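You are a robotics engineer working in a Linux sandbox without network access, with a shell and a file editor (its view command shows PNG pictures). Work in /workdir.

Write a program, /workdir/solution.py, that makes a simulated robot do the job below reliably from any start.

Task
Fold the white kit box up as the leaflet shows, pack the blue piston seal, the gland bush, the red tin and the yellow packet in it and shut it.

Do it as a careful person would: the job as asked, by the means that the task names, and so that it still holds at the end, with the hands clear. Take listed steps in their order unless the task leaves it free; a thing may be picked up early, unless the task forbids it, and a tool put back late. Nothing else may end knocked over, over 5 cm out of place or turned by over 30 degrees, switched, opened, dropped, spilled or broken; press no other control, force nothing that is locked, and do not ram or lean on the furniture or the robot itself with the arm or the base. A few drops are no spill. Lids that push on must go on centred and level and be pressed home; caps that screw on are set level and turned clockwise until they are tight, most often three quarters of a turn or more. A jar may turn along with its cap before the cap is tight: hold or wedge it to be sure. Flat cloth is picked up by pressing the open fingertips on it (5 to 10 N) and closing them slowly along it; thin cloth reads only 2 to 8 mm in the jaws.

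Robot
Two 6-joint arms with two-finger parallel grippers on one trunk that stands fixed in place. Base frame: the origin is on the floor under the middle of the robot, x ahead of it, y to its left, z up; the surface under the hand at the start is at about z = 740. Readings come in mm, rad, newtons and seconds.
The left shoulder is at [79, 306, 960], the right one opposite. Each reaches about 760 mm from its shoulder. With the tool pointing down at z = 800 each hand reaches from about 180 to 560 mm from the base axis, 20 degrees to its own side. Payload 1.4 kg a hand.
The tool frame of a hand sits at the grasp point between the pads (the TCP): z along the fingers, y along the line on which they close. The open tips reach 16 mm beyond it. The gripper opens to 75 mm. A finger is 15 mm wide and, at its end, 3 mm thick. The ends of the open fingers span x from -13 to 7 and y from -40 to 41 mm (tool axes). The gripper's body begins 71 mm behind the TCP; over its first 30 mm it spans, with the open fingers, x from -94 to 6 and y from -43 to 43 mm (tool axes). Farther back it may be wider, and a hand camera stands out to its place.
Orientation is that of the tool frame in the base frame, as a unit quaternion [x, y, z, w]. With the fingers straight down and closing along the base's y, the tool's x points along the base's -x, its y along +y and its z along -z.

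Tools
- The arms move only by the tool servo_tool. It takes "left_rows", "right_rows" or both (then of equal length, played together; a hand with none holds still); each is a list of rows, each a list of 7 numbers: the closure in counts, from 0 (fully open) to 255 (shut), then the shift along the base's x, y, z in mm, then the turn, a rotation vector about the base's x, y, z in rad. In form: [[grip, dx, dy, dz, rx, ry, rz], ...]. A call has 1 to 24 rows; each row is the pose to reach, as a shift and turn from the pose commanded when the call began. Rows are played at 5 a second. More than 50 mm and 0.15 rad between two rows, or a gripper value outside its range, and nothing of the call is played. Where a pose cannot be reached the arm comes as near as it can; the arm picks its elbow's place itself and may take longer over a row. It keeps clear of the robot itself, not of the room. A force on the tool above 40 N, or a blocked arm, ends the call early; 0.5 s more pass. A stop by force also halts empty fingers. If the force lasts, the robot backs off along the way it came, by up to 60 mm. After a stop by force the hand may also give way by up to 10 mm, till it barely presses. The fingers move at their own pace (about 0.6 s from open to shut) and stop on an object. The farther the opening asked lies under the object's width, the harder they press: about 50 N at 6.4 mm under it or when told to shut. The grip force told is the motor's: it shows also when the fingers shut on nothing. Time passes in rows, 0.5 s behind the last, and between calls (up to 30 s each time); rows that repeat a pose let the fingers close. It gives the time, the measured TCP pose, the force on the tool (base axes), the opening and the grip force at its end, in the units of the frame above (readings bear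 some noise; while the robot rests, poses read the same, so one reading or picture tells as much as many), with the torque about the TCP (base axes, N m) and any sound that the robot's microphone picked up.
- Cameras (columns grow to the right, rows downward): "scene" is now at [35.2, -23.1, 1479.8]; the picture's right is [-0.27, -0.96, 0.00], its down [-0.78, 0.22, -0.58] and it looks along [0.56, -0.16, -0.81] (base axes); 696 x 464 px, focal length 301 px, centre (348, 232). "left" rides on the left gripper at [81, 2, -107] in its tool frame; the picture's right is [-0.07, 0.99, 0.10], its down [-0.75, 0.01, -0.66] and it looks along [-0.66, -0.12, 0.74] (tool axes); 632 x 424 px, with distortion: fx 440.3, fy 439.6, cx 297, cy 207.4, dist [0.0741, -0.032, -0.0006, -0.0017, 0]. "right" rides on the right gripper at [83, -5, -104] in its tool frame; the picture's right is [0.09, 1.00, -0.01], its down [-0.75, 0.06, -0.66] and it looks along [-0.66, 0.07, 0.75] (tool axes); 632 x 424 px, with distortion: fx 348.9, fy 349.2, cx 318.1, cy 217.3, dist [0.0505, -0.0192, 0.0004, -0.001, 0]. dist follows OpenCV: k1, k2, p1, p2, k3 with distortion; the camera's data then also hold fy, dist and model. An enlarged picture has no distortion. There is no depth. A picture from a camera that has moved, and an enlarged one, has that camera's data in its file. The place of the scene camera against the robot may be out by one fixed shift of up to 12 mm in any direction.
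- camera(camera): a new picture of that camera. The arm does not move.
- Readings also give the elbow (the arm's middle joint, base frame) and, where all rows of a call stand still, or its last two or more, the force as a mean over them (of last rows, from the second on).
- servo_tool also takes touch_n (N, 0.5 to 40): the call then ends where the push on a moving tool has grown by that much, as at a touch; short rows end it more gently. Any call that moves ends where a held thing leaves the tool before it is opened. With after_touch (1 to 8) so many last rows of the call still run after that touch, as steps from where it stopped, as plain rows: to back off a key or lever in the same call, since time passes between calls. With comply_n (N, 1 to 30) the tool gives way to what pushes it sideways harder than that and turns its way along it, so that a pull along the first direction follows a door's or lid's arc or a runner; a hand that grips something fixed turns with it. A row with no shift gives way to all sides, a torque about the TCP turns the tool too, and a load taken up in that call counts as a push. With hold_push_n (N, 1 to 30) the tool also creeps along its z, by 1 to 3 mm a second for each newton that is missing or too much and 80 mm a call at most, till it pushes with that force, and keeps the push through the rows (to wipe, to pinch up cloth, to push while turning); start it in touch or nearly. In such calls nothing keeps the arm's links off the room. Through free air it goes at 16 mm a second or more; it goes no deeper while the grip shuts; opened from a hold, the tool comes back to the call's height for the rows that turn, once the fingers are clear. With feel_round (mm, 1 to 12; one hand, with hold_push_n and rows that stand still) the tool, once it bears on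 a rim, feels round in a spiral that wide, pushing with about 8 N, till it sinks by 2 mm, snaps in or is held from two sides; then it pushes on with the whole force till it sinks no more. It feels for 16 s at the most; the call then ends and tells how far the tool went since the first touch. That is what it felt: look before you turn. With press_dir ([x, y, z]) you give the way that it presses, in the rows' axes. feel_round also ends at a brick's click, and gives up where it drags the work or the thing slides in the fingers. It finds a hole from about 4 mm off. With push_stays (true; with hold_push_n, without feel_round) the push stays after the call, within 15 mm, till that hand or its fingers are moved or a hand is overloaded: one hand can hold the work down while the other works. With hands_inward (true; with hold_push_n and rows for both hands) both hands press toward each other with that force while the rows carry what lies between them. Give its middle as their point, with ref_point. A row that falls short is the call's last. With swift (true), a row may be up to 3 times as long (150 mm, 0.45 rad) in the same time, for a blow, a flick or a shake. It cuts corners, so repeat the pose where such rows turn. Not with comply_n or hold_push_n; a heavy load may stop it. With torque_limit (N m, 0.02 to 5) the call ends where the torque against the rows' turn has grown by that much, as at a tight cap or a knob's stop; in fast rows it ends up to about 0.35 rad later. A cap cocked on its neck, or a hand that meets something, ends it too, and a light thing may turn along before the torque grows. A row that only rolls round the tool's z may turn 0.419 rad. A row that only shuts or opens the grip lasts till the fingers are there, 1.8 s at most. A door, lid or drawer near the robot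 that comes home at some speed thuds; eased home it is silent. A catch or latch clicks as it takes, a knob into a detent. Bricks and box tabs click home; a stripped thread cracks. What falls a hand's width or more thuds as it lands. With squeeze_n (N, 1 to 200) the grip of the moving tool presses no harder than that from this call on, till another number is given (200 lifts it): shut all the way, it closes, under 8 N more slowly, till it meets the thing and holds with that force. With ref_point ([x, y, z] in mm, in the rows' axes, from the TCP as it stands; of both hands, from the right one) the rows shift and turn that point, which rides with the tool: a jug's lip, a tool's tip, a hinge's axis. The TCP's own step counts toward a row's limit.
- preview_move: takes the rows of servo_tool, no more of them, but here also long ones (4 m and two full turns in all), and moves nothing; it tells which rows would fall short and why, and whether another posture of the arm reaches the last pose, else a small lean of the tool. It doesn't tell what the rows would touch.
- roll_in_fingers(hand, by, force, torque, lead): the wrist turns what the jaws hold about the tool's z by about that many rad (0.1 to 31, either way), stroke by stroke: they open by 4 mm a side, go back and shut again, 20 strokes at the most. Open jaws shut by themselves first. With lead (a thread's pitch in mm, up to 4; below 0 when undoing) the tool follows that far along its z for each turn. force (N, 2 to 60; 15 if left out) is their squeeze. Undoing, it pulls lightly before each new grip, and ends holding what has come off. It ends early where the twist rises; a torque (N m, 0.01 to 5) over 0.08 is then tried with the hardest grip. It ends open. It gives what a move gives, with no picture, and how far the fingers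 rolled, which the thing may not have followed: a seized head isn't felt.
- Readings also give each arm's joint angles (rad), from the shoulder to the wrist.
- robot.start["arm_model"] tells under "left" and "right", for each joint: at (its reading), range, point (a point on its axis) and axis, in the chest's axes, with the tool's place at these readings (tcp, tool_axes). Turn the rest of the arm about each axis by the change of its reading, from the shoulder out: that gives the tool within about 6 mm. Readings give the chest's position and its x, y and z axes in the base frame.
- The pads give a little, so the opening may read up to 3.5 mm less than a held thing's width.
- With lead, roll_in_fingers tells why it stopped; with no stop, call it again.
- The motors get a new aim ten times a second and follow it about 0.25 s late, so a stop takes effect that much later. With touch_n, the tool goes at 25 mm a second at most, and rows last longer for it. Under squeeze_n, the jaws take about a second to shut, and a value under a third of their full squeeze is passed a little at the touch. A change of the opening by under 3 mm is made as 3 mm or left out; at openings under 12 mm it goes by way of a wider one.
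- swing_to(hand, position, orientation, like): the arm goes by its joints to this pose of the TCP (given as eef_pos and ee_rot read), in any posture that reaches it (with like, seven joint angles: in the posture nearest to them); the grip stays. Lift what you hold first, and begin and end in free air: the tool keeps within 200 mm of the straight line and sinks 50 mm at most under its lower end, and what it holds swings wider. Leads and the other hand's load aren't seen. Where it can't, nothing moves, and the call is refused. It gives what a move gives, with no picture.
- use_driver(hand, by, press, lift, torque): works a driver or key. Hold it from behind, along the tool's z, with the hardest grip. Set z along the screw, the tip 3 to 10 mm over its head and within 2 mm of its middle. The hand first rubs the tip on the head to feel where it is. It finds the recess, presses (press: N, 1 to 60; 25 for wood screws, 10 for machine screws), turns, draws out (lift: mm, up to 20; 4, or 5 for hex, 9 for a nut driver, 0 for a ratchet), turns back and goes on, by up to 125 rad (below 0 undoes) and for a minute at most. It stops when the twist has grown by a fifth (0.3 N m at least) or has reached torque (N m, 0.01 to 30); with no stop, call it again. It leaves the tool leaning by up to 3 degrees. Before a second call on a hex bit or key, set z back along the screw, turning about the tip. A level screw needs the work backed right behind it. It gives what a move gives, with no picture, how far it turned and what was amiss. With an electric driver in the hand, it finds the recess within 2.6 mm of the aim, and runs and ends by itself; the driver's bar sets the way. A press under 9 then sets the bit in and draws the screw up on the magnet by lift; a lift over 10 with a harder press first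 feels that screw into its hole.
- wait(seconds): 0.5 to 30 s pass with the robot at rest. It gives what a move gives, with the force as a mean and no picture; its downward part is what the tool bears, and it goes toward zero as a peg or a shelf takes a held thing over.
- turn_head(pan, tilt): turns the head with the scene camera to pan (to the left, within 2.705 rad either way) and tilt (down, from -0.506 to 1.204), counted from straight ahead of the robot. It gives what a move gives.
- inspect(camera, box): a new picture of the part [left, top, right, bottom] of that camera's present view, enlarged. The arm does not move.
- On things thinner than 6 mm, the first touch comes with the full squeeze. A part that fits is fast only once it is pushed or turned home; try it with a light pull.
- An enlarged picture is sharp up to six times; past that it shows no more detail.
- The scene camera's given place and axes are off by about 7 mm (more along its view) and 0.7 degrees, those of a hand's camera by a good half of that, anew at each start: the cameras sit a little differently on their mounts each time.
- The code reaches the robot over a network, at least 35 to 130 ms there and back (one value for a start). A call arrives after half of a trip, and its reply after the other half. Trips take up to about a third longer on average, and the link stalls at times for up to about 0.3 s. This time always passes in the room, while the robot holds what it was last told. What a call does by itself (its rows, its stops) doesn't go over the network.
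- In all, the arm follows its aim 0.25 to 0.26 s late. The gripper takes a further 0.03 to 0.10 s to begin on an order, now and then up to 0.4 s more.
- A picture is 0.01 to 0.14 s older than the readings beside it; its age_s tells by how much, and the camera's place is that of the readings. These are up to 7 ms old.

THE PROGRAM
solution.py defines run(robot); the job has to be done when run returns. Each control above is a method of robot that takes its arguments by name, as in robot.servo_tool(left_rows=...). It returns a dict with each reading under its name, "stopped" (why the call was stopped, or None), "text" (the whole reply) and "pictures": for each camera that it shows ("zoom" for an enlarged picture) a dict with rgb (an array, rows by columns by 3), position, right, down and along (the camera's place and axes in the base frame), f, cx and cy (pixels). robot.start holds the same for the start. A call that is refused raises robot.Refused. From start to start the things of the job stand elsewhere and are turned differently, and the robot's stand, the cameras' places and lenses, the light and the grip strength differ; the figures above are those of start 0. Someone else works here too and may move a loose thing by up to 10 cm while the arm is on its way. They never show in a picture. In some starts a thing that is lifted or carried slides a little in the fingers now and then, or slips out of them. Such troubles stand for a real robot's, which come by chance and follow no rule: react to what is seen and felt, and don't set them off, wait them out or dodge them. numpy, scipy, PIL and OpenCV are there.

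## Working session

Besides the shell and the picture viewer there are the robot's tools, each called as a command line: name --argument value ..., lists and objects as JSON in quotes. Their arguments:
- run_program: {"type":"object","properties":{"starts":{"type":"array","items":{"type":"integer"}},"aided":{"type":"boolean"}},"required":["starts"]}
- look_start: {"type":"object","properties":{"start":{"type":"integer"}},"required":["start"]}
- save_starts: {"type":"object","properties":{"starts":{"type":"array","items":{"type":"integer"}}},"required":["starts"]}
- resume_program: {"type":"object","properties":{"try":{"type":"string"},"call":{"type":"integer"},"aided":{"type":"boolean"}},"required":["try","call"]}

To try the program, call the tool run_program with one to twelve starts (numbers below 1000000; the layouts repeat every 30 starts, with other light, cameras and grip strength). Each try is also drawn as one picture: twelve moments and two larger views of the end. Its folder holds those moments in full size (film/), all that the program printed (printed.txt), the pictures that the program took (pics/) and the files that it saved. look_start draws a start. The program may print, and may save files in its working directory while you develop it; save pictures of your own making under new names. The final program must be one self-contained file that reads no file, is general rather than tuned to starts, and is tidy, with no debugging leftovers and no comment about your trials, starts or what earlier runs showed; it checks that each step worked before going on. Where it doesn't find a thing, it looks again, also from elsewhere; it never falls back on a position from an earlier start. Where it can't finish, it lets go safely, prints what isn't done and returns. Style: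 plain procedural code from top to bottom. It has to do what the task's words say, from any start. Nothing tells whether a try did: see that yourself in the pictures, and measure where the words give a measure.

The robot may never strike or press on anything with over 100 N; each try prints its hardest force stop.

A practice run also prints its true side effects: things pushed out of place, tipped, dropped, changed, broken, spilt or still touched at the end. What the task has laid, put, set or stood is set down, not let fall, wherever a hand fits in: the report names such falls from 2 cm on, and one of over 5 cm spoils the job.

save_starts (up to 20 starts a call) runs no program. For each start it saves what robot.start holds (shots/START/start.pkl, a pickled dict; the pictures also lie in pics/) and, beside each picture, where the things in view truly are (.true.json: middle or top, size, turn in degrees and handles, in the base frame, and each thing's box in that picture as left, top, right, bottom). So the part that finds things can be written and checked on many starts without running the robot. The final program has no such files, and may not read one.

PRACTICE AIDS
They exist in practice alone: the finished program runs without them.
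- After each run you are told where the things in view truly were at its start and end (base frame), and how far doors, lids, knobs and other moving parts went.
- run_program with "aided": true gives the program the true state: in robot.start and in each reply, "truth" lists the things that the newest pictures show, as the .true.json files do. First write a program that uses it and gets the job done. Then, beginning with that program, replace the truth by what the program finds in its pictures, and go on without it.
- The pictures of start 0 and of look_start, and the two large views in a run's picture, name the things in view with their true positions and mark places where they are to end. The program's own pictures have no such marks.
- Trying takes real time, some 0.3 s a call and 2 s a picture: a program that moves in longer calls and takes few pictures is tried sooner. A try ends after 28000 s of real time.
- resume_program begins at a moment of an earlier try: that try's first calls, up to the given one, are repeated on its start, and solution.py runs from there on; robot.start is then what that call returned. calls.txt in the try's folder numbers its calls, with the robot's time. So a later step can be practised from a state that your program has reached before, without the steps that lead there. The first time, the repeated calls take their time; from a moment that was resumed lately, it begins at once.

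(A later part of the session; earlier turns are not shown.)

```bash
cd /workdir && sed -n 995,1420p solution.py
```

```text
def find_parts(names):
    """Look for parts on the table: from the head, then with the hands out of the way, then from the hands."""
    missing = set(names)
    lookouts = [(60, 220, 0), (15, 240, -105), (-15, 240, -105), (-30, 300, -20), (15, 230, 110), (30, 280, 30)]
    for k, lookout in enumerate([None, None, *lookouts, None]):
        if lookout:
            bearing, reach, heading = lookout
            for s in HAND:
                travel(s, above(*shoulder(s), 230) + spin(-s * bearing)[:, 0] * reach, upright(-s * heading, -10), 75)
        elif k:
            clear_view(-1, 1)
        for s in HAND if lookout else [0]:
            for name, place in see_parts(take(s)).items():
                if name in missing and all(norm(place[:2] - S.parts[n][:2]) > 30 for n in set(names) - missing):
                    S.parts[name] = place
                    missing.remove(name)
        if not missing:
            return
    raise Stuck(f"the {' and the '.join(missing)} cannot be found")


# ---------------------------------------------------------------- moving the parts

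CORNERS = np.array([(x, k * y, z) for k in (-1, 1)  # of the gripper's body and its camera, from the fingertips
                    for x, y, z in [(-94, 60, -80), (6, 60, -80), (115, 22, -121), (115, 22, -166), (7, 42, 0)]], float)


def shoulder(s):
    return S.model[s]["point"][0][:2]


def trunk_room(s, tip, R):
    """By how much a hand clears the robot's trunk and its shoulder."""
    P = tip + CORNERS @ R.T
    return min(norm(np.maximum(P * [1, -s, 1] - [145, 465, 870], 0), axis=1).min(),
               norm(P[:, :2] - shoulder(s), axis=1).min() - 90) - 28


def stand_room(balls):
    """By how much an arm's balls clear the leaflet's stand, which leans away from the robot."""
    feet = balls[:, :2] - .5 * (balls[:, 2:3] - S.x[TABLE]) * unit(balls[:, :2])
    return (S.from_stand[cells(feet)] - balls[:, 3])[balls[:, 2] < S.x[TABLE] + 270].min(initial=0)


def posture(s, tip, R):
    """Joint angles for a pose with the tool downward, and by how many degrees they miss its axes."""
    bearing = bearing_of(tip[:2] - 200 * R[:2, 2] - shoulder(s))
    roll = wrap(bearing - bearing_of(-R[:, 0]))
    return true_inverse(s, tip, R, rad([s * bearing, 25, 100, 55, 90, s * np.clip(roll, -110, 110)]))


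def travel(s, tip, R, opening=None, speed=45):
    """Swing a hand round its shoulder to a pose, keeping its height, between the leaflet's stand and the trunk."""
    path, start, (goal, lean) = [], aim(s)[0], posture(s, tip, R)
    if lean > 30:
        raise Stuck(f"the {HAND[s]} hand cannot reach {tip.round()}")
    for u in np.linspace(0, 1, 7)[1:]:
        q = S.arm[s]["q"] + u * (goal - S.arm[s]["q"])
        (p, Q, _), balls = true_pose(s, q), arm_balls(s, q)
        way = p[:2] - shoulder(s)
        pulls = np.arange(0, max(1, min(130, norm(way) - 180) * (u < 1)), 10)
        shifts = [np.r_[-pull * unit(way), start[2] + (tip[2] - start[2]) * u - p[2], 0] for pull in pulls]
        p += max(shifts, key=lambda shift: stand_room(balls + shift))[:3]
        while trunk_room(s, p, Q) < 0 and u < 1:
            p[0] += 10
        path.append((p, Q, opening))
    go(s, *path, speed=speed)


def settle(s, goal=None):
    """Make up for what friction has left between the fingertips and their goal, and give the new aim."""
    tip, R = aim(s)
    goal = tip if goal is None else goal
    for _ in range(2):
        if norm(goal - tip_now(s)) > 2.5:
            tip = tip + np.clip(.8 * (goal - tip_now(s)), -6, 6)
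            go(s, (tip, R))
    return tip


def free_room():
    """How far each cell of the plan is from the table's edge and, once its walls stand, from the box."""
    return np.minimum(S.top, from_box()) if angle("back") else S.top


def approach(s, name, place, leans=(15, 0, 28, -15, -27, 40, -36, -45), across=None, limit=np.inf):
    """The tool axes with which a part is best taken or put at a place, across a given heading if any."""
    tip, options = above(*place[:2], 5), []
    others = np.array([p[:2] for k, p in S.parts.items() if k != name]).reshape(-1, 2)
    free, bearing = free_room(), bearing_of(place[:2] - shoulder(s))
    for rank, lean in enumerate(leans):
        for turn in range(0, 360, 15):
            heading = turn + (bearing if across is None else across)
            R = upright(heading, lean)
            cost = 15 * rank + abs(wrap(heading - bearing)) / 4
            if across is not None:
                cost += {0: 0, 15: 50, 30: 150, 90: 120}.get(min(turn % 180, -turn % 180), np.inf)
            foremost = tip + (CORNERS[::5] - 190 * Z * (lean < 0)) @ R.T
            cost += np.clip(15 - free[cells(foremost)], 0, 60).sum() * (cs(heading) > -.2)
            for finger in (tip - 42 * R[:, 1], tip + 42 * R[:, 1]):
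                cost += 4 * np.maximum(45 - norm(others - finger[:2], axis=1), 0).sum()
            options.append((cost, R))
    for cost, R in sorted(options, key=lambda option: option[0]):
        if cost < limit and all(trunk_room(s, p, R) > 0 and posture(s, p, R)[1] < 2 for p in (tip, tip + 35 * Z)):
            return R


def long_side(name):
    return S.parts[name][2] if name == PACKET else None


def lay_flat(s, name):
    """Tip over a part that stands on a narrow face, with a sideways stroke of the shut fingertips."""
    place = S.parts[name]
    R, tip = approach(s, name, place, across=place[2]), above(*place[:2], 32)
    if R is None:
        raise Stuck(f"the {name} is out of reach")
    way = max([k * spin(place[2])[:, 1] for k in (-1, 1)], key=lambda way: free_room()[cells(tip + 60 * way)])
    start = tip - np.clip(free_room()[cells(tip)] - 12, 14, 30) * way
    travel(s, start + 45 * Z, R, 0)
    go(s, (start, R), (tip + 22 * way, R), (tip + 22 * way + 45 * Z, R), speed=10)
    S.parts[name] = np.r_[place[:2] + 35 * way[:2], place[2], FLAT]


def look_closely(s, name):
    """Hover near a part till the hand's camera shows it where it was expected; a finger may hide it at first."""
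    sidesteps = [0, 35, -35]
    for _ in range(6):
        place = S.parts[name]
        way = place[:2] - shoulder(s)
        short = max(0, norm(way) - 440)
        spot = np.maximum(shoulder(s) + np.clip(norm(way), 160, 440) * unit(way), [205, -np.inf])
        R = approach(s, name, spot, (0, -15, -27, -36), None if short else long_side(name))
        if R is None or not sidesteps:
            break
        R = upright(bearing_of(way)) if short else R
        tip = above(*spot + sidesteps[0] * R[:2, 1], 70 + .2 * short)
        while trunk_room(s, tip, R) < 0:
            tip[0] += 5
        go(s, *rise(s, 70))
        travel(s, tip + R[:, 0] * min(trunk_room(s, tip, R), 30), R, 75)
        S.parts[name] = see_parts(take(s), place[:2], (140, 140)).get(name, place)
        if S.parts[name] is place:
            sidesteps.pop(0)
            continue
        S.fallen.discard(name)
        if S.parts[name][3] > FLAT:
            lay_flat(s, name)
        elif norm(S.parts[name][:2] - place[:2]) < 20 and not sidesteps[0]:
            return
        sidesteps = [0, 35, -35]
    S.fallen.add(name)
    raise Stuck(f"the {name} is not where it was seen")


def check_grip(s, name):
    if not 24 < gap(s) < 68:
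        S.fallen.add(name)
        raise Stuck(f"the {name} is not in the jaws")


def pick(s, name, R):
    """Set the open fingertips on the table round a part, raise them a little and grip it gently."""
    goal = above(*S.parts[name][:2] - 2 * R[:2, 0], 0)
    travel(s, goal + 55 * Z, R, 75)
    go(s, (goal + 30 * Z, R), speed=12)
    tip = settle(s) - 30 * Z
    go(s, *[(tip + z * Z, R) for z in (12, 7, 3, 0)], (tip, R, 75, -6 * Z), speed=10, ramp=2)
    goal[2] = tip_now(s)[2] + 7
    go(s, (goal + 2 * Z, R), ramp=6)
    tip = settle(s, goal)
    go(s, *[(tip + z * Z, R, 0) for z in (0, 0, 0, 0, 0, 0, 0, 1, 2, 3)], squeeze_n=9)
    check_grip(s, name)
    S.held[s] = name


def put(s, name, tip, R, height, shove=0):
    """Carry a part at a height to its place, lower it, shove it along by so much, set it down and let go."""
    go(s, *rise(s, height), speed=20)
    travel(s, above(*tip[:2], height), R, speed=30)
    check_grip(s, name)
    go(s, (np.r_[settle(s)[:2], tip[2] + 24], R), speed=15)
    down = settle(s, tip + 24 * Z) - 22 * Z
    check_grip(s, name)
    go(s, (down, R), (down + shove, R), speed=8)
    down = settle(s, tip + shove + 2 * Z) - 2 * Z
    go(s, *[(down, R, 0, -2.5 * Z)] * 2)
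    check_grip(s, name)
    go(s, *[(down, R, min(75, gap(s) + 14))] * 3, squeeze_n=200)
    del S.held[s]
    go(s, *rise(s, 75), speed=20)
    S.parts[name] = np.array([*tip[:2], bearing_of(R[:, 0]), FLAT])


def hand_for(name):
    return -1 if S.parts[name][1] > (S.x[1] if angle("back") else 0) else 1


def draw_near(s, name):
    """Hook the shut fingers over a part that the jaws cannot reach, and draw it toward the shoulder."""
    way = np.r_[S.parts[name][:2] - shoulder(s), 0]
    far, way = min(norm(way) + 38, 728), unit(way)
    tip, R = above(*shoulder(s), 11) + far * way, upright(bearing_of(way), 55) @ spin(s * 57)
    travel(s, tip - 40 * way + 45 * Z, R, 0)
    go(s, (tip + 18 * Z, R), speed=10)
    tip = settle(s)
    go(s, *[(tip - back * way + up * Z, R) for back, up in [(0, -18), (60, -18), (45, 20)]], speed=8)
    S.parts[name][:2] -= 45 * way[:2]


def sweep_out(s, name):
    """Work the shut fingers in behind a part that lies too near the trunk to be gripped, and sweep it out."""
    y, R = S.parts[name][1], axes([-sn(38), 0, -cs(38)], [0, s, 0])
    travel(s, above(200, y - s * 52, 55), R, 0)
    go(s, *[(above(x, y + s * past, z), R) for x, past, z in [
        (172, -52, 30), (172, -52, 7), (172, 0, 7), (230, 20, 7), (220, 20, 50)]], speed=10)
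    S.parts[name][:2] += 50, s * 20


def spot_aside(s, name, needed, lean):
    """A bare spot for a part: within easy reach, well inside the table and outside the room that the box needs."""
    way = PLAN - shoulder(s)
    wrist = PLAN + (100 + 290 * max(0, -sn(lean))) * unit(way)
    lack = [2 * (50 - S.top), (80 - S.top) / 2, depth(needed) + 45, abs(norm(way, axis=2) - 335) - 85,
            270 - PLAN[..., 0], (10 - S.top[cells(wrist)]) / 8, 120 + s * PLAN[..., 1]]
    lack += [95 - norm(PLAN - p[:2], axis=2) for k, p in S.parts.items() if k != name]
    detour = norm(PLAN - S.parts[name][:2], axis=2) + norm(PLAN - [360, -s * 330], axis=2)
    return PLAN.reshape(-1, 2)[(20 * np.maximum(lack, 0).sum(0) + detour).argmin()]


def bare_spot(name, near):
    """The nearest spot on the table at which a part lies clear of the box, the other parts and the edge."""
    lack = [85 - from_box(), 2 * (40 - S.top), 270 - PLAN[..., 0]]
    lack += [65 - norm(PLAN - p[:2], axis=2) for k, p in S.parts.items() if k != name]
    return PLAN.reshape(-1, 2)[(3 * np.maximum(lack, 0).sum(0) + norm(PLAN - near, axis=2)).argmin()]


def set_aside(name, needed):
    """Move a part to a bare spot, first drawing it out to where the jaws can take it."""
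    s = hand_for(name)
    for _ in range(5):
        look_closely(s, name)
        R = approach(s, name, S.parts[name], across=long_side(name))
        if R is not None:
            lean = deg(np.arcsin(-R[2, 0]))
            spot = spot_aside(s, name, needed, lean)
            Q = approach(s, name, spot, [lean])
            if Q is None:
                break
            pick(s, name, R)
            put(s, name, above(*spot, 8), Q, 42)
            return
        (draw_near if S.parts[name][0] > 280 else sweep_out)(s, name)
    raise Stuck(f"the {name} is out of reach")


# ---------------------------------------------------------------- bringing the blank in front of the robot


def placed(pose, points):
    """Points of the box frame on the table, with the box at a pose (x, y, yaw)."""
    return np.array(points, float)[..., :2] @ spin(pose[2])[:2, :2].T + pose[:2]


def front_room(pose):
    """How much table is left before the flat front panels, for the fingertip that lifts them."""
    return S.from_edge[cells(placed(pose, (-14, -167)))]


def choose_place():
    """The pose nearest to the middle between the arms at which the blank lies clear on the table."""
    def cost(pose):
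        lid, front = (S.top[cells(placed(pose, points))].min()
                      for points in (EDGES[EDGES[:, 2] > 0, 1:3], [(-48, -180), (48, -170)]))
        lack = [2 * (22 - lid), 12 - front, 28 - front_room(pose)]
        return (((pose - [430, 0, -96]) / [12, 22, 3]) ** 2).sum() + np.maximum(lack, 0).sum()

    poses = np.stack(np.meshgrid([420, 430, 440, 452], np.arange(-130, 70, 10), np.arange(-102, -83, 3)), -1)
    return min(poses.reshape(-1, 3).astype(float), key=cost)


def choose_lid_place():
    """The pose of the tray for the work on its lid, with nothing standing where the wrists will be."""
    def cost(y):
        room = S.top[cells([(565, y - 265), (565, y + 265)])]
        return ((y - S.place[1] / 2) / 22) ** 2 + np.maximum(45 - room, 0).sum() / 2

    return np.array([352, min(range(-100, 101, 10), key=cost), -90.])


def swung(pose, pivot, turn):
    """The poses of the blank as it turns about a point of its middle line."""
    return np.array([np.r_[placed(np.r_[placed(pose, (0, pivot)), yaw], (0, -pivot)), yaw]
                     for yaw in pose[2] + np.linspace(0, turn, 7)])


def route(goal):
    """The strokes that bring the blank to the goal: its poses in each, and the point of its edge that is pushed."""
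    pose, turn, strokes = S.x[:3], wrap(goal[2] - S.x[2]), []
    shifts = np.stack(np.meshgrid(*[np.arange(-240, 241, 20)] * 2, [0]), -1).reshape(-1, 1, 3)
    count = int(abs(turn) / 48) + (abs(turn) > 4)
    for _ in range(count):
        options = []
        for x, y, pivot in [(129, -90, 176), (118, 210, -60)]:
            edge, poses = (x * np.sign(turn * y), y), swung(pose, pivot, turn / count)
            border = np.vstack([placed(p, EDGES[::9, 1:3]) for p in poses[::2]]) + shifts[..., :2]
            tips = np.array([placed(p, (1.15 * edge[0], y)) for p in poses]) + shifts[..., :2]
            stretch = np.min([abs(norm(tips - shoulder(s), axis=2) - 400).max(1) for s in HAND], 0)
            lack = [(8 - S.top[cells(border)].min(1)) / 2, 30 - S.top[cells(tips)].min(1), stretch - 150,
                    255 - tips[..., 0].min(1)]
            cost = 24 * np.maximum(lack, 0).sum(0) + (150 * shifts.any(2) + norm(shifts, axis=2)
                                                      + norm((poses[-1] + shifts - goal)[..., :2], axis=2))[:, 0]
            options.append((cost.min(), poses + shifts[cost.argmin()], edge))
        _, poses, edge = min(options, key=lambda option: option[0])
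        strokes += [(np.linspace(pose, poses[0], 7), None)] * bool(norm(poses[0] - pose) > 1) + [(poses, edge)]
        pose = poses[-1]
    return strokes + [(np.linspace(pose, [*goal[:2], pose[2]], 7), None)] * bool(norm(pose[:2] - goal[:2]) > 12)


def slide(poses, edge):
    """Make a stroke with shut fingertips: along the table against the blank's edge, or pressed on its floor."""
    if edge:
        outs = [26, *np.linspace(4, -6 - .3 * np.ptp(poses[:, 2]), 7)]
        spots = [placed(pose, (edge[0] + np.sign(edge[0]) * out, edge[1]))
                 for pose, out in zip(poses[[0, *range(7)]], outs)]
    else:
        spots = [placed(poses[0] + u * (poses[-1] - poses[0]), (0, 25)) for u in np.linspace(0, 1.02, 7)]
    tips, force, path = np.array([above(*spot, 1 if edge else 4) for spot in spots]), 3.5 if edge else 12, []
    s = min(HAND, key=lambda k: abs(norm(spots - shoulder(k), axis=1) - 400).max())
    for tip, way in zip(tips, unit(np.gradient(tips, axis=0))):
        reach = tip[:2] - shoulder(s)
        lean = np.interp(norm(reach), [240, 400, 470, 660], [-27, 0, 0, 40])
        while trunk_room(s, tip, upright(bearing_of(reach), lean)) < 0 and lean > -36:
            lean -= 3
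        path.append((tip, upright(bearing_of(reach), lean), 0, force * (.55 * way - Z)))
    (first, R), (last, Q) = path[0][:2], path[-1][:2]
    stand_back(-s)
    go(s, *rise(s, 70))
    travel(s, first + 60 * Z, R, 0)
    go(s, (first + 12 * Z, R), (first, R), (first, R, 0, -force * Z), *path, path[-1], (last, Q, 0, -force * Z),
       (last, Q), (last - 6 * way + 20 * Z, Q), speed=11)
    S.x[:3] = poses[-1]
    stand_back(s)


def work_room(pose, front=-190):
    return covered([placed(pose, mirrored([(150, front), (178, front + 70), (178, 230), (90, 300)]))])


def advance_blank(strokes):
    """Clear the way for these strokes and the room for folding, then make the first stroke."""
    swept = [placed(pose, panel[3]) for poses, _ in strokes for pose in poses for panel in PANELS.values()]
    finger_room = np.array([[1, .8], [1.3, .8], [1.3, 1.2], [1, 1.2]])
    swept += [placed(poses[0], edge * finger_room) for poses, edge in strokes if edge]
    needed = work_room(S.place) | work_room(S.lid_place, -90) | covered(swept)
    for name in sorted(PARTS, key=lambda name: -abs(S.parts[name][1])):
        if depth(needed)[cells(S.parts[name])] > -30:
            stand_back(-hand_for(name))
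            set_aside(name, needed)
    if strokes:
        slide(*strokes[0])
        see_blank()


# ---------------------------------------------------------------- folding the tray

FRONT = ("front", "top", "inner")  # the panels of the double front wall


def hold(s, x, y, force, out=31, ahead=12, turn=25, brace=(0, 0)):
    """Pin the card to the table with shut fingertips."""
    R = tool([-s * sn(out), sn(ahead), -cs(out)], [s * sn(turn), -cs(turn), 0])
    go(s, *rise(s), *[(at(x, y, z), R, 0) for z in (75, 20, 10, 4)], (at(x, y, 4), R, 0, along(*brace, -force)), ramp=5)


def park(*hands):
    move({s: rise(s) + [(at(s * 190, -20, 100), tool(-Z, [s * .6, -1, 0]), 75)] for s in hands}, ramp=5)


def pin(s, x, y, force, **lean):
    """Hold the floor down, and see that the box has not been moved meanwhile."""
    for _ in range(3):
        if S.arm[s]["push"].any() and norm(aim(s)[0] - at(x, y, 4)) < 8:
            return
        if -s * (aim(-s)[0] - at(0, 0, 0)) @ along(1, 0, 0) < 100:
            park(-s)
        hold(s, x, y, force, **lean)
        look()


def lift_edge(s, crease, out, length, camera, fold, inward, lean=0):
    """Break a crease: press an open finger against the panel's cut edge and wipe that upward, step by step.

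    Gives the angle reached, or None if the edge slipped off. Even then it stays a little raised, and holds better
    the next time.
    """
    def arc(a):
        return cs(a) * out + sn(a) * Z

    out = along(*out)
    R = axes(-arc(81) - sn(lean) * along(*camera), along(*camera))
    edge = at(*crease) - 22 * arc(-9) + length * arc(fold) - min(8, length * sn(fold)) * Z
    down = 3 * (length * sn(fold) < 8) * Z
    go(s, *rise(s), *[(edge + 11 * out + z * Z, R, 44) for z in (75, 20, 12, 6)], (edge + 7 * out, R),
       (edge + 7 * out, R, 44, -down))
    go(s, (edge, R, 44, -down - inward * arc(fold)))
    origin, upward = np.r_[tip_now(s)[:2], edge[2] + 2] - length * arc(fold), 180 / length
    for _ in range(20):
        go(s, (origin + length * arc(fold), R, 44, upward * arc(fold + 90) - inward * arc(fold)), ramp=8)
        way = tip_now(s) - origin
        before, fold = fold, deg(np.arctan2(way[2], way @ out))
        upward += 1.5 * (length * sn(fold - before) < 3)
        if norm(way) < length - 12:
            return None
        if fold > 38:
            return fold


def crank(s, crease, y, radius, fold, R, force):
    """Push a raised panel round its crease as far as it goes and press it flat, so that it springs back upright."""
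    def arc(a, f, way):
        push = f * along(-s * sn(way), 0, cs(way))
        return at(s * (crease + radius * cs(a) + 5 * sn(a)), y, 1 + radius * sn(a) - 5 * cs(a)) + .3 * push, R, 0, push

    needed = 2
    for _ in range(16):
```

```bash
cd /workdir && sed -n 1640,2050p solution.py
```

```text
    M = lid_frame(62, wing=angle(("wing", -s)), s=-s)
    path = [from_side(-s, M, x, 195, slant, 50, dip=dip)
            for x, slant, dip in [(160, 10, 22), (125, 14, 16), (100, 20, 0)]]
    go(-s, *rise(-s, 80), (at(-s * 170, 40, 130), path[0][1], 50), *path, *[pose(-s, 62, 0)] * 3, speed=25)
    move({k: [pose(k, 62 - wing / 8, wing) for wing in (15, 30, 45, 55)] for k in HAND})
    for bent in (s, -s):
        for steps in (np.linspace(0, 1, 6), np.linspace(1, 0, 6)):
            move({k: [pose(k, 55, 55 + u * (69 if k == bent else -24)) for u in steps] for k in HAND})
    move({k: [pose(k, 52, 58), *[pose(k, 52, 58, 25)] * 2, pose(k, 52, 58, 25, 150)] for k in HAND})


def twist_flap(s):
    pin(-s, -s * 32, -15, 20, out=30, ahead=13, turn=70)
    path = [from_side(s, lid_frame(angle("back")), x, 278, 0, 60, dip=25) for x in (140, 100, 45)]
    go(s, (at(s * 160, 100, 190), path[0][1], 60), *path, speed=25)
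    go(s, *[from_side(s, lid_frame(back), x, 278, slant, 24, 8, push, dip) for back, x, slant, push, dip in [
        (60, 45, 10, .5, 18), (75, 42, 25, .8, 8), (88, 40, 40, .8, 0), (90, 38, 48, .8, 0)]], speed=15)
    go(s, *[from_side(s, lid_frame(90), 38, 277, 48, 0)] * 3)
    go(s, *[from_side(s, lid_frame(90 - 42 * u, flap=125 * u), 38, 277, 48, 0) for u in np.linspace(0, 1, 9)])
    go(s, *[from_side(s, lid_frame(50, flap=flap), 38, y, 48, opening) for flap, y, opening in [
        (100, 277, 0), (75, 277, 0), (75, 277, 25), (75, 277, 25), (75, 325, 25)]])
    go(s, (aim(s)[0] + along(s * 120, -30, 0), aim(s)[1]), (at(s * 200, 60, 170), tool([-s * .5, 0, -1])))


def on_lid(s, back, off=2):
    return at(*apply(lid_frame(back), [s * 20, 180, CARD + off])), tool([-s * sn(28), sn(16), -cs(28)]), 0


def lay_lid(s):
    """Press the lid down on the table; the tray rocks up behind it."""
    back = angle("back")
    go(s, *rise(s, 150), (at(s * 100, 60, 170), *on_lid(s, 0)[1:]), on_lid(s, back, 70), on_lid(s, back, 25),
       *[on_lid(s, b) for b in np.linspace(back + 3, 0, 5)], (*on_lid(s, 0), -15 * Z), speed=15, ramp=5)
    S.x[ROCK] = back


def let_lid_up(s):
    back = angle("back")
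    go(s, *[on_lid(s, b) for b in np.linspace(0, back + 3, 5)], on_lid(s, back, 70),
       (at(s * 160, 100, 170), on_lid(s, 0)[1]), speed=15, ramp=5)


def fold_wing(s):
    R = tool([-s * sn(32), sn(20), -cs(32)])
    go(s, *rise(s, 150), (at(s * 160, 160, 150), R, 0),
       *[(at(s * x, 200, z), R) for x, z in [(145, 30), (140, 16), (125, 16), (108, 16)]])
    crank(s, 82.1, 200, 26, 42, R, 15)
    go(s, (at(s * 160, 160, 120), R), (at(s * 170, 90, 110), tool([-s * .2, 0, -1], [s * .5, -1, 0]), 75))


def set_tray_down(s):
    def pose(rock, z=4):
        return at(*apply(about([0, 74, 0], [-rock, 0, 0]), [s * 20, 15, z])), R, 0

    R, rock = tool([-s * sn(20), 0, -cs(20)], [s * sn(30), -cs(30), 0]), S.x[ROCK]
    go(s, *rise(s, 150), (pose(rock)[0] + 110 * Z, R, 0), pose(rock, 20), speed=25)
    go(s, *[pose(a) for a in np.linspace(rock, 0, 5)], (*pose(0), -8 * Z), speed=6)


# ---------------------------------------------------------------- packing and shutting

SPOTS = {"blue piston seal": (35, 36), "gland bush": (-34, 38), "red tin": (36, -24), "yellow packet": (-37, -19)}
TRAY = np.stack(np.meshgrid(np.arange(-76, 77, 1.5), np.arange(-58, 64, 1.5)), -1)


def see_packed():
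    """Which points of TRAY are covered by something coloured."""
    rgb, shows = plan_view(take(0, np.vstack(outlines(S.x)[:3])), placed(S.x[:3], TRAY), 18)
    light = np.log(cv2.GaussianBlur(rgb, (0, 0), 1) + 12)
    warmth = light[..., 0] - light[..., 2]
    return binary_fill_holes(morph(shows & (abs(warmth - np.median(warmth)) > .4), cv2.MORPH_OPEN, 1))


def free_spot(name, taken):
    """The part's corner of the tray or, if something has come to lie there, the freest place near a corner."""
    spots = [np.add(spot, (x, y)) for spot in SPOTS.values() for x in (-6, 0, 6) for y in (-6, 0, 6)]
    return min(spots, key=lambda spot: (norm(TRAY[taken] - spot, axis=1) < 26).sum() + norm(spot - SPOTS[name]))


def draw_off(s, name):
    """Draw a part away from the tray's wall, with the shut fingertips on its top or in its hole."""
    place, R = S.parts[name][:2], upright(S.x[2] + 90, 10)
    way = np.r_[bare_spot(name, place) - place, 0]
    tip = above(*place, 13 if name == PACKET else 10) + 3 * unit(way)
    travel(s, tip + 55 * Z, R, 0)
    go(s, (tip + 22 * Z, R), speed=12)
    tip = settle(s) - 22 * Z
    go(s, *[(tip + u * way + up * Z, R) for u, up in [(0, 0), (1, 0), (.93, 20), (.93, 60)]], speed=10)
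    S.parts[name][:2] += .85 * way[:2]


def carry_in(name, spot):
    """Take a part from the table and set it down in the tray."""
    s, (x, y) = hand_for(name), spot
    lean = 15 * (y > 0)
    stand_back(-s)
    look_closely(s, name)
    for _ in range(3):
        if from_box()[cells(S.parts[name])] < 60:
            draw_off(s, name)
            look_closely(s, name)
    if approach(s, name, S.parts[name], [lean], long_side(name), 100) is None:
        set_aside(name, work_room(S.x))
        look_closely(s, name)
    R = approach(s, name, S.parts[name], [lean], long_side(name))
    if R is None:
        raise Stuck(f"the {name} is out of reach")
    pick(s, name, R)
    go(s, *rise(s, 42), speed=20)
    beside = max((at(s * 185, ahead, 48) for ahead in (-10, 10, 30)), key=lambda p: min(S.top[cells(p)], 30))
    travel(s, beside, upright(S.x[2] + 90, lean), speed=30)
    check_grip(s, name)
    look()
    put(s, name, at(x, y, 11), upright(S.x[2] + 90, lean), 64, along(0, 7 * (y < 0), 0))
    go(s, (at(s * 185, -10, 80), aim(s)[1]))


def at_corner(s, back, lid, y, lean, opening, push=(0, 0), shift=(0, 0)):
    """A waypoint with open jaws round the corner of lid and flap, one fingertip on the lid at y."""
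    R = spin(S.x[2]) @ rot(rad([lean, 0, 0])) @ axes([-s * sn(36), 0, -cs(36)], [s, 0, 0])
    tip = apply(lid_frame(back, lid), [s * 20, y, 0]) + [0, *shift] - opening / 2 * np.array([0, cs(lean), sn(lean)])
    return at(*tip), R, opening, along(0, *push)


def swing_lid_over(s):
    """Bring the lid over the tray while the other hand holds that down by a corner."""
    back, lid, R = angle("back"), angle("lid"), tool([s * sn(40), 0, -cs(40)], [s, -.45, 0])
    if back + lid > 130:
        go(s, *rise(s, 150), *[at_corner(s, back, lid, 236, 0, 65, shift=(0, z)) for z in (50, 0)], speed=20)
        return
    go(-s, *rise(-s, 120), (at(-s * 150, -70, 120), R, 0), *[(at(-s * 70, -70, z), R) for z in (90, 58, 47)],
       (at(-s * 70, -70, 47), R, 0, -14 * Z), speed=25)
    go(s, *rise(s, 190), at_corner(s, back, lid, 258, 15, 65, shift=(15, 60)),
       at_corner(s, back, lid, 258, 10, 65, shift=(15, -20)), speed=25)
    for step in [(55, 0, 258, 5, 65, (-.5, 0), (0, -20)), (75, 0, 258, 0, 65, (-.7, 0), (0, -20)),
                 (90, 3, 236, 0, 65, (-1, 0)), (90, 20, 236, 0, 65, (-1.5, -1.5)), (90, 40, 236, 0, 65, (-.5, -1.5)),
                 (90, 62, 236, 0, 65, (0, -1.3))]:
        if step[0] + step[1] > back + lid:
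            go(s, at_corner(s, *step), speed=12)
    go(-s, aim(-s), (at(-s * 90, -70, 70), R), (at(-s * 170, -50, 110), R), speed=20, ramp=5)


def shut_lid(s):
    """Bend the flap under against the other hand, lower it behind the front wall and press the lid home."""
    def against_stop(lid, y, lean, opening, push):
        """Gives how much nearer to each other the hands have come than they were aimed."""
        move({s: [at_corner(s, 90, lid, y, lean, opening, push)], -s: [(stop, R, 0, along(0, -push[0], 0))]}, speed=6)
        return (tip_now(s) - aim(s)[0] - tip_now(-s) + stop) @ along(0, 1, 0)

    swing_lid_over(s)
    stop, R = at(s * 18, 83, 37), tool([s * sn(42), -.08, -cs(42)], [-s, 0, 0])
    go(-s, *rise(-s, 110), (at(-s * 160, 115, 110), R, 0), (at(-s * 40, 115, 70), R), (at(s * 20, 110, 37), R),
       (stop, R), speed=25)
    for more in range(3):
        against_stop(62, 232, 0, 48, (0, -1.3))
        against_stop(64, 220, 1, 48, (3, -2))
        force = 7 + 1.5 * more
        for lid, lean in [(67, 3), (71, 6), (75, 10), (81, 16)]:
            nearer = against_stop(lid, 208, lean, 48, (force, -3))
            if nearer > 32:
                raise Stuck("the flap gives way")
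            force += (10 + 3 * more - nearer) / 4
        if tip_now(s)[2] < aim(s)[0][2] + 7:
            break
    else:
        raise Stuck("the flap does not go in")
    against_stop(81, 212, 12, 48, (0, -2.5))
    against_stop(83, 212, 0, 65, (0, -4))
    for force in (8, 16):
        move({s: [at_corner(s, 90, 90, 212, -3, 65, (0, -force))] * 2, -s: [(stop, R, 0, along(0, -force / 3, 0))]},
             speed=6)
    go(-s, (at(s * 20, 110, 37), R), (at(-s * 160, 115, 150), R))
    go(s, *rise(s, 130))


# ---------------------------------------------------------------- the steps of the leaflet


def let_go():
    """Stop pushing with both hands at once, set down what is held, open the jaws, draw them back and lift them."""
    for s in HAND:
        try:
            pushing = {k: [aim(k)] for k in HAND if S.arm[k]["push"].any()}
            if pushing:
                move(pushing, ramp=6)
            (tip, R), name = aim(s), S.held.pop(s, None)
            if name and gap(s) > 20:
                if from_box()[cells(tip)] > 0 or tip[2] > S.x[TABLE] + 56:
                    tip = np.r_[bare_spot(name, tip[:2]), max(tip[2], S.x[TABLE] + 42)]
                    go(s, *rise(s, 42), (tip, R), speed=15)
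                tip = above(*tip[:2], 8)
                go(s, (tip, R), speed=12)
            go(s, *[(tip, R, min(75, gap(s) + 14))] * 3, (tip - 40 * R[:, 2], R), speed=15, ramp=6, squeeze_n=200)
            go(s, *rise(s, 90), speed=15)
            command_afresh(s)
        except (Stuck, S.robot.Refused) as trouble:
            print("while letting go:", trouble)


def attempt(action, *arguments):
    """Do an action and tell whether it ran to its end; if not, let go, so that it can be tried again."""
    try:
        action(*arguments)
        return True
    except (Stuck, S.robot.Refused) as trouble:
        print(f"{action.__name__}: {trouble}")
        let_go()
        return False


def make_room():
    """Set aside what is in the way and slide the blank to where both hands can work on it."""
    for _ in range(20):
        strokes = route(S.place)
        if not attempt(advance_blank, strokes):
            clear_view(-1, 1)
            see_blank()
            find_parts(PARTS)
        elif not strokes:
            return
    raise Stuck("the blank does not slide to its place")


def look_at_front(s, *changed):
    """Look at the front panels from the side; with no folds given, they may stand in any way."""
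    go(s, *rise(s, 80), (at(s * 135, -115, 80), tool(-Z, [s, -.2, 0]), 75))
    if not changed:
        folds = likely_front([take(0, np.array([at(*p) for p in product((-120, 120), (-180, 90), (0, 80))])), take(s)])
        changed = [(name, fold - d, fold + d) for name, fold, d in zip(FRONT, folds, (8, 14, 14))]
    look(*changed, hands=[s])


def put_side_up(s):
    side = "side", s
    for inward in (10, 12, 8, 14) * 3:
        if angle(side) < 11:
            attempt(lift_side, s, inward)
            look((side, -2, 60), hands=[s])
        else:
            attempt(fold_side, s)
            look((side, 10, 130), (("front ear", s), -70, 30), (("back ear", s), -70, 30), hands=[s])
        if angle(side) > 74:
            return
    raise Stuck(f"the {HAND[s]} side does not stay up")


def turn_ears_in(s):
    ears = ("front ear", s), ("back ear", s)
    for _ in range(4):
        attempt(fold_ears, s)
        look((("side", s), 55, 115), *[(ear, 0, 150) for ear in ears], hands=[s])
        if min(map(angle, ears)) > 74:
            return
    raise Stuck(f"the {HAND[s]} ears do not stay in")


def put_front_up(s):
    """Break the front wall's lower and upper crease, in the order in which they give, and raise it."""
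    for tries, inward in enumerate((11, 12, 13, 12, 14, 15) * 3):
        if max(map(angle, FRONT)) < 5 and front_room(S.x[:3]) < min(12 + 8 * tries, 32):
            attempt(leave_edge)
            look_at_front(s, ("front", -2, 55))
        if angle("top") + angle("inner") > 14:
            attempt(raise_front, s)
            look_at_front(s, ("front", 0, 80), ("top", 0, 55))
        else:
            attempt(crease_top, s) if angle("front") > 33 else attempt(lift_front, s, inward)
            look_at_front(s, ("front", -2, 55), ("top", -2, 55))
        if angle("top") + angle("inner") > 14 and angle("front") > 28:
            return
    raise Stuck("the front wall does not stay up")


def lock_front(s):
    """Roll the front wall up and latch it: both tabs have to click, and the wall has to stand by itself."""
    before = S.clicks
    for tries in range(6):
        if angle("front") < 28 and sum(map(angle, FRONT)) < 70:
            put_front_up(s)
        if attempt(roll_front, s, tries > 0) and (aim(s)[0] - tip_now(s)) @ along(0, 1, 0) < 8:
            attempt(latch_front, s)
        if S.clicks < before + 2:
            look_at_front(s)
        if S.clicks >= before + 2 or tries > 1 and angle("front") > 80 and sum(map(angle, FRONT)) > 255:
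            S.x[[FOLD[name] for name in FRONT]] = 89.5, 83, 97
            S.x[[FOLD[name, k] for name in ("side", "front ear") for k in HAND]] = 89.5
            go(s, *rise(s, 80), (at(s * 110, -70, 80), aim(s)[1]), speed=20)
            look(("front", 20, 95), hands=HAND)
            if angle("front") > 80:
                return
            before = S.clicks
            look_at_front(s)
    raise Stuck("the front wall's tabs do not click home")


def put_lid_up(s):
    for _ in range(4):
        if attempt(take_lid, s) if angle("back") > 20 else attempt(tip_box, -s) and attempt(raise_lid, s):
            attempt(twist_wings, s)
        look(("back", 0, 70), (("wing", -1), 0, 100), (("wing", 1), 0, 100), hands=HAND)
        if min(angle(("wing", k)) for k in HAND) > 25:
            return
    raise Stuck("the lid does not come up")


def bend_flap(s):
    for _ in range(4):
        attempt(twist_flap, s)
        look(("back", 10, 60), ("flap", 0, 120), hands=[s])
        if angle("flap") > 50:
            return
    raise Stuck("the lid's flap does not stay bent")


def stand_wing_up(s):
    for _ in range(5):
        park(s)
        if attempt(lay_lid, -s) and look(("back", angle("back") - 15, angle("back") + 10)):
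            done = attempt(fold_wing, s)
            if look((("wing", s), 30, 115), hands=[s]) and done:
                attempt(let_lid_up, -s)
        if angle(("wing", s)) > 80:
            return
    raise Stuck(f"the lid's {HAND[s]} wing does not stay up")


def fold_box():
    for s in (-1, 1):
        put_side_up(s)
    for s in (1, -1):
        turn_ears_in(s)
    put_front_up(-1)
    lock_front(-1)
    put_lid_up(1)
    bend_flap(1)
    for s in (-1, 1):
        stand_wing_up(s)
    park(-1)
    set_tray_down(1)
    S.x[ROCK] = 0
    park(1)
    look(("back", 10, 60), hands=HAND)


def pack(name):
    taken = see_packed()
    for _ in range(6):
        if not attempt(carry_in, name, free_spot(name, taken)):
            clear_view(-1, 1)
            look()
        if see_packed().sum() > taken.sum() + 250:
            return
        find_parts([name])
    raise Stuck(f"the {name} cannot be brought into the box")


def shut_box(s):
    look(("back", 15, 60), hands=HAND)
    for _ in range(3):
        seen = False
        if attempt(shut_lid, s):
            S.x[FOLD["flap"]] = 86
            move({k: rise(k, 130) + [(at(k * 150, -20, z), tool(-Z, [k, -1, 0]), 75) for z in (130, 50)] for k in HAND})
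            seen = fit_box([("back", 60, 100), ("lid", 30, 105)], HAND, [0], 24, 12, 4)
        if not seen:
            look(("back", 25, 95), ("lid", 0, 100), ("flap", 10, 90), hands=HAND)
        if angle("back") + angle("lid") > 178:
            return
    raise Stuck("the lid does not stay shut")


# ---------------------------------------------------------------- the job


def begin(robot):
    S.robot, S.reply, S.clicks = robot, robot.start, 0
    S.model = {s: arm_model(robot.start, s) for s in HAND}
    S.x, S.cov = np.zeros(len(SPREAD)), np.diag(SPREAD ** 2)
    S.x[2], S.x[TABLE] = -90, 740
    S.arm, S.mount, S.parts, S.held, S.unsure, S.fallen = {}, {}, {}, {}, set(), set()
    for s in HAND:
        p, R = read_pose(s)
        picture = robot.start["pictures"][HAND[s]]
        S.arm[s] = dict(q=read_joints(s), lag=np.zeros(6), gap=75, push=0 * Z, command=(p, R))
        S.mount[s] = (picture["position"] - p) @ R, R.T @ picture_axes(picture)


def run(robot):
    begin(robot)
    left_to_do = ["fold the box", *[f"pack the {name}" for name in SPOTS], "shut the box"]
    try:
        survey()
        make_room()
        calibrate()
        fold_box()
        left_to_do.pop(0)
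        for name in SPOTS:
            pack(name)
            left_to_do.pop(0)
        shut_box(-1)
        print("The box is folded, packed and shut.")
    except (Stuck, robot.Refused) as trouble:
        print(f"Gave up because {trouble}. Not done: {', '.join(left_to_do)}.")
        let_go()
    attempt(clear_view, -1, 1)
```

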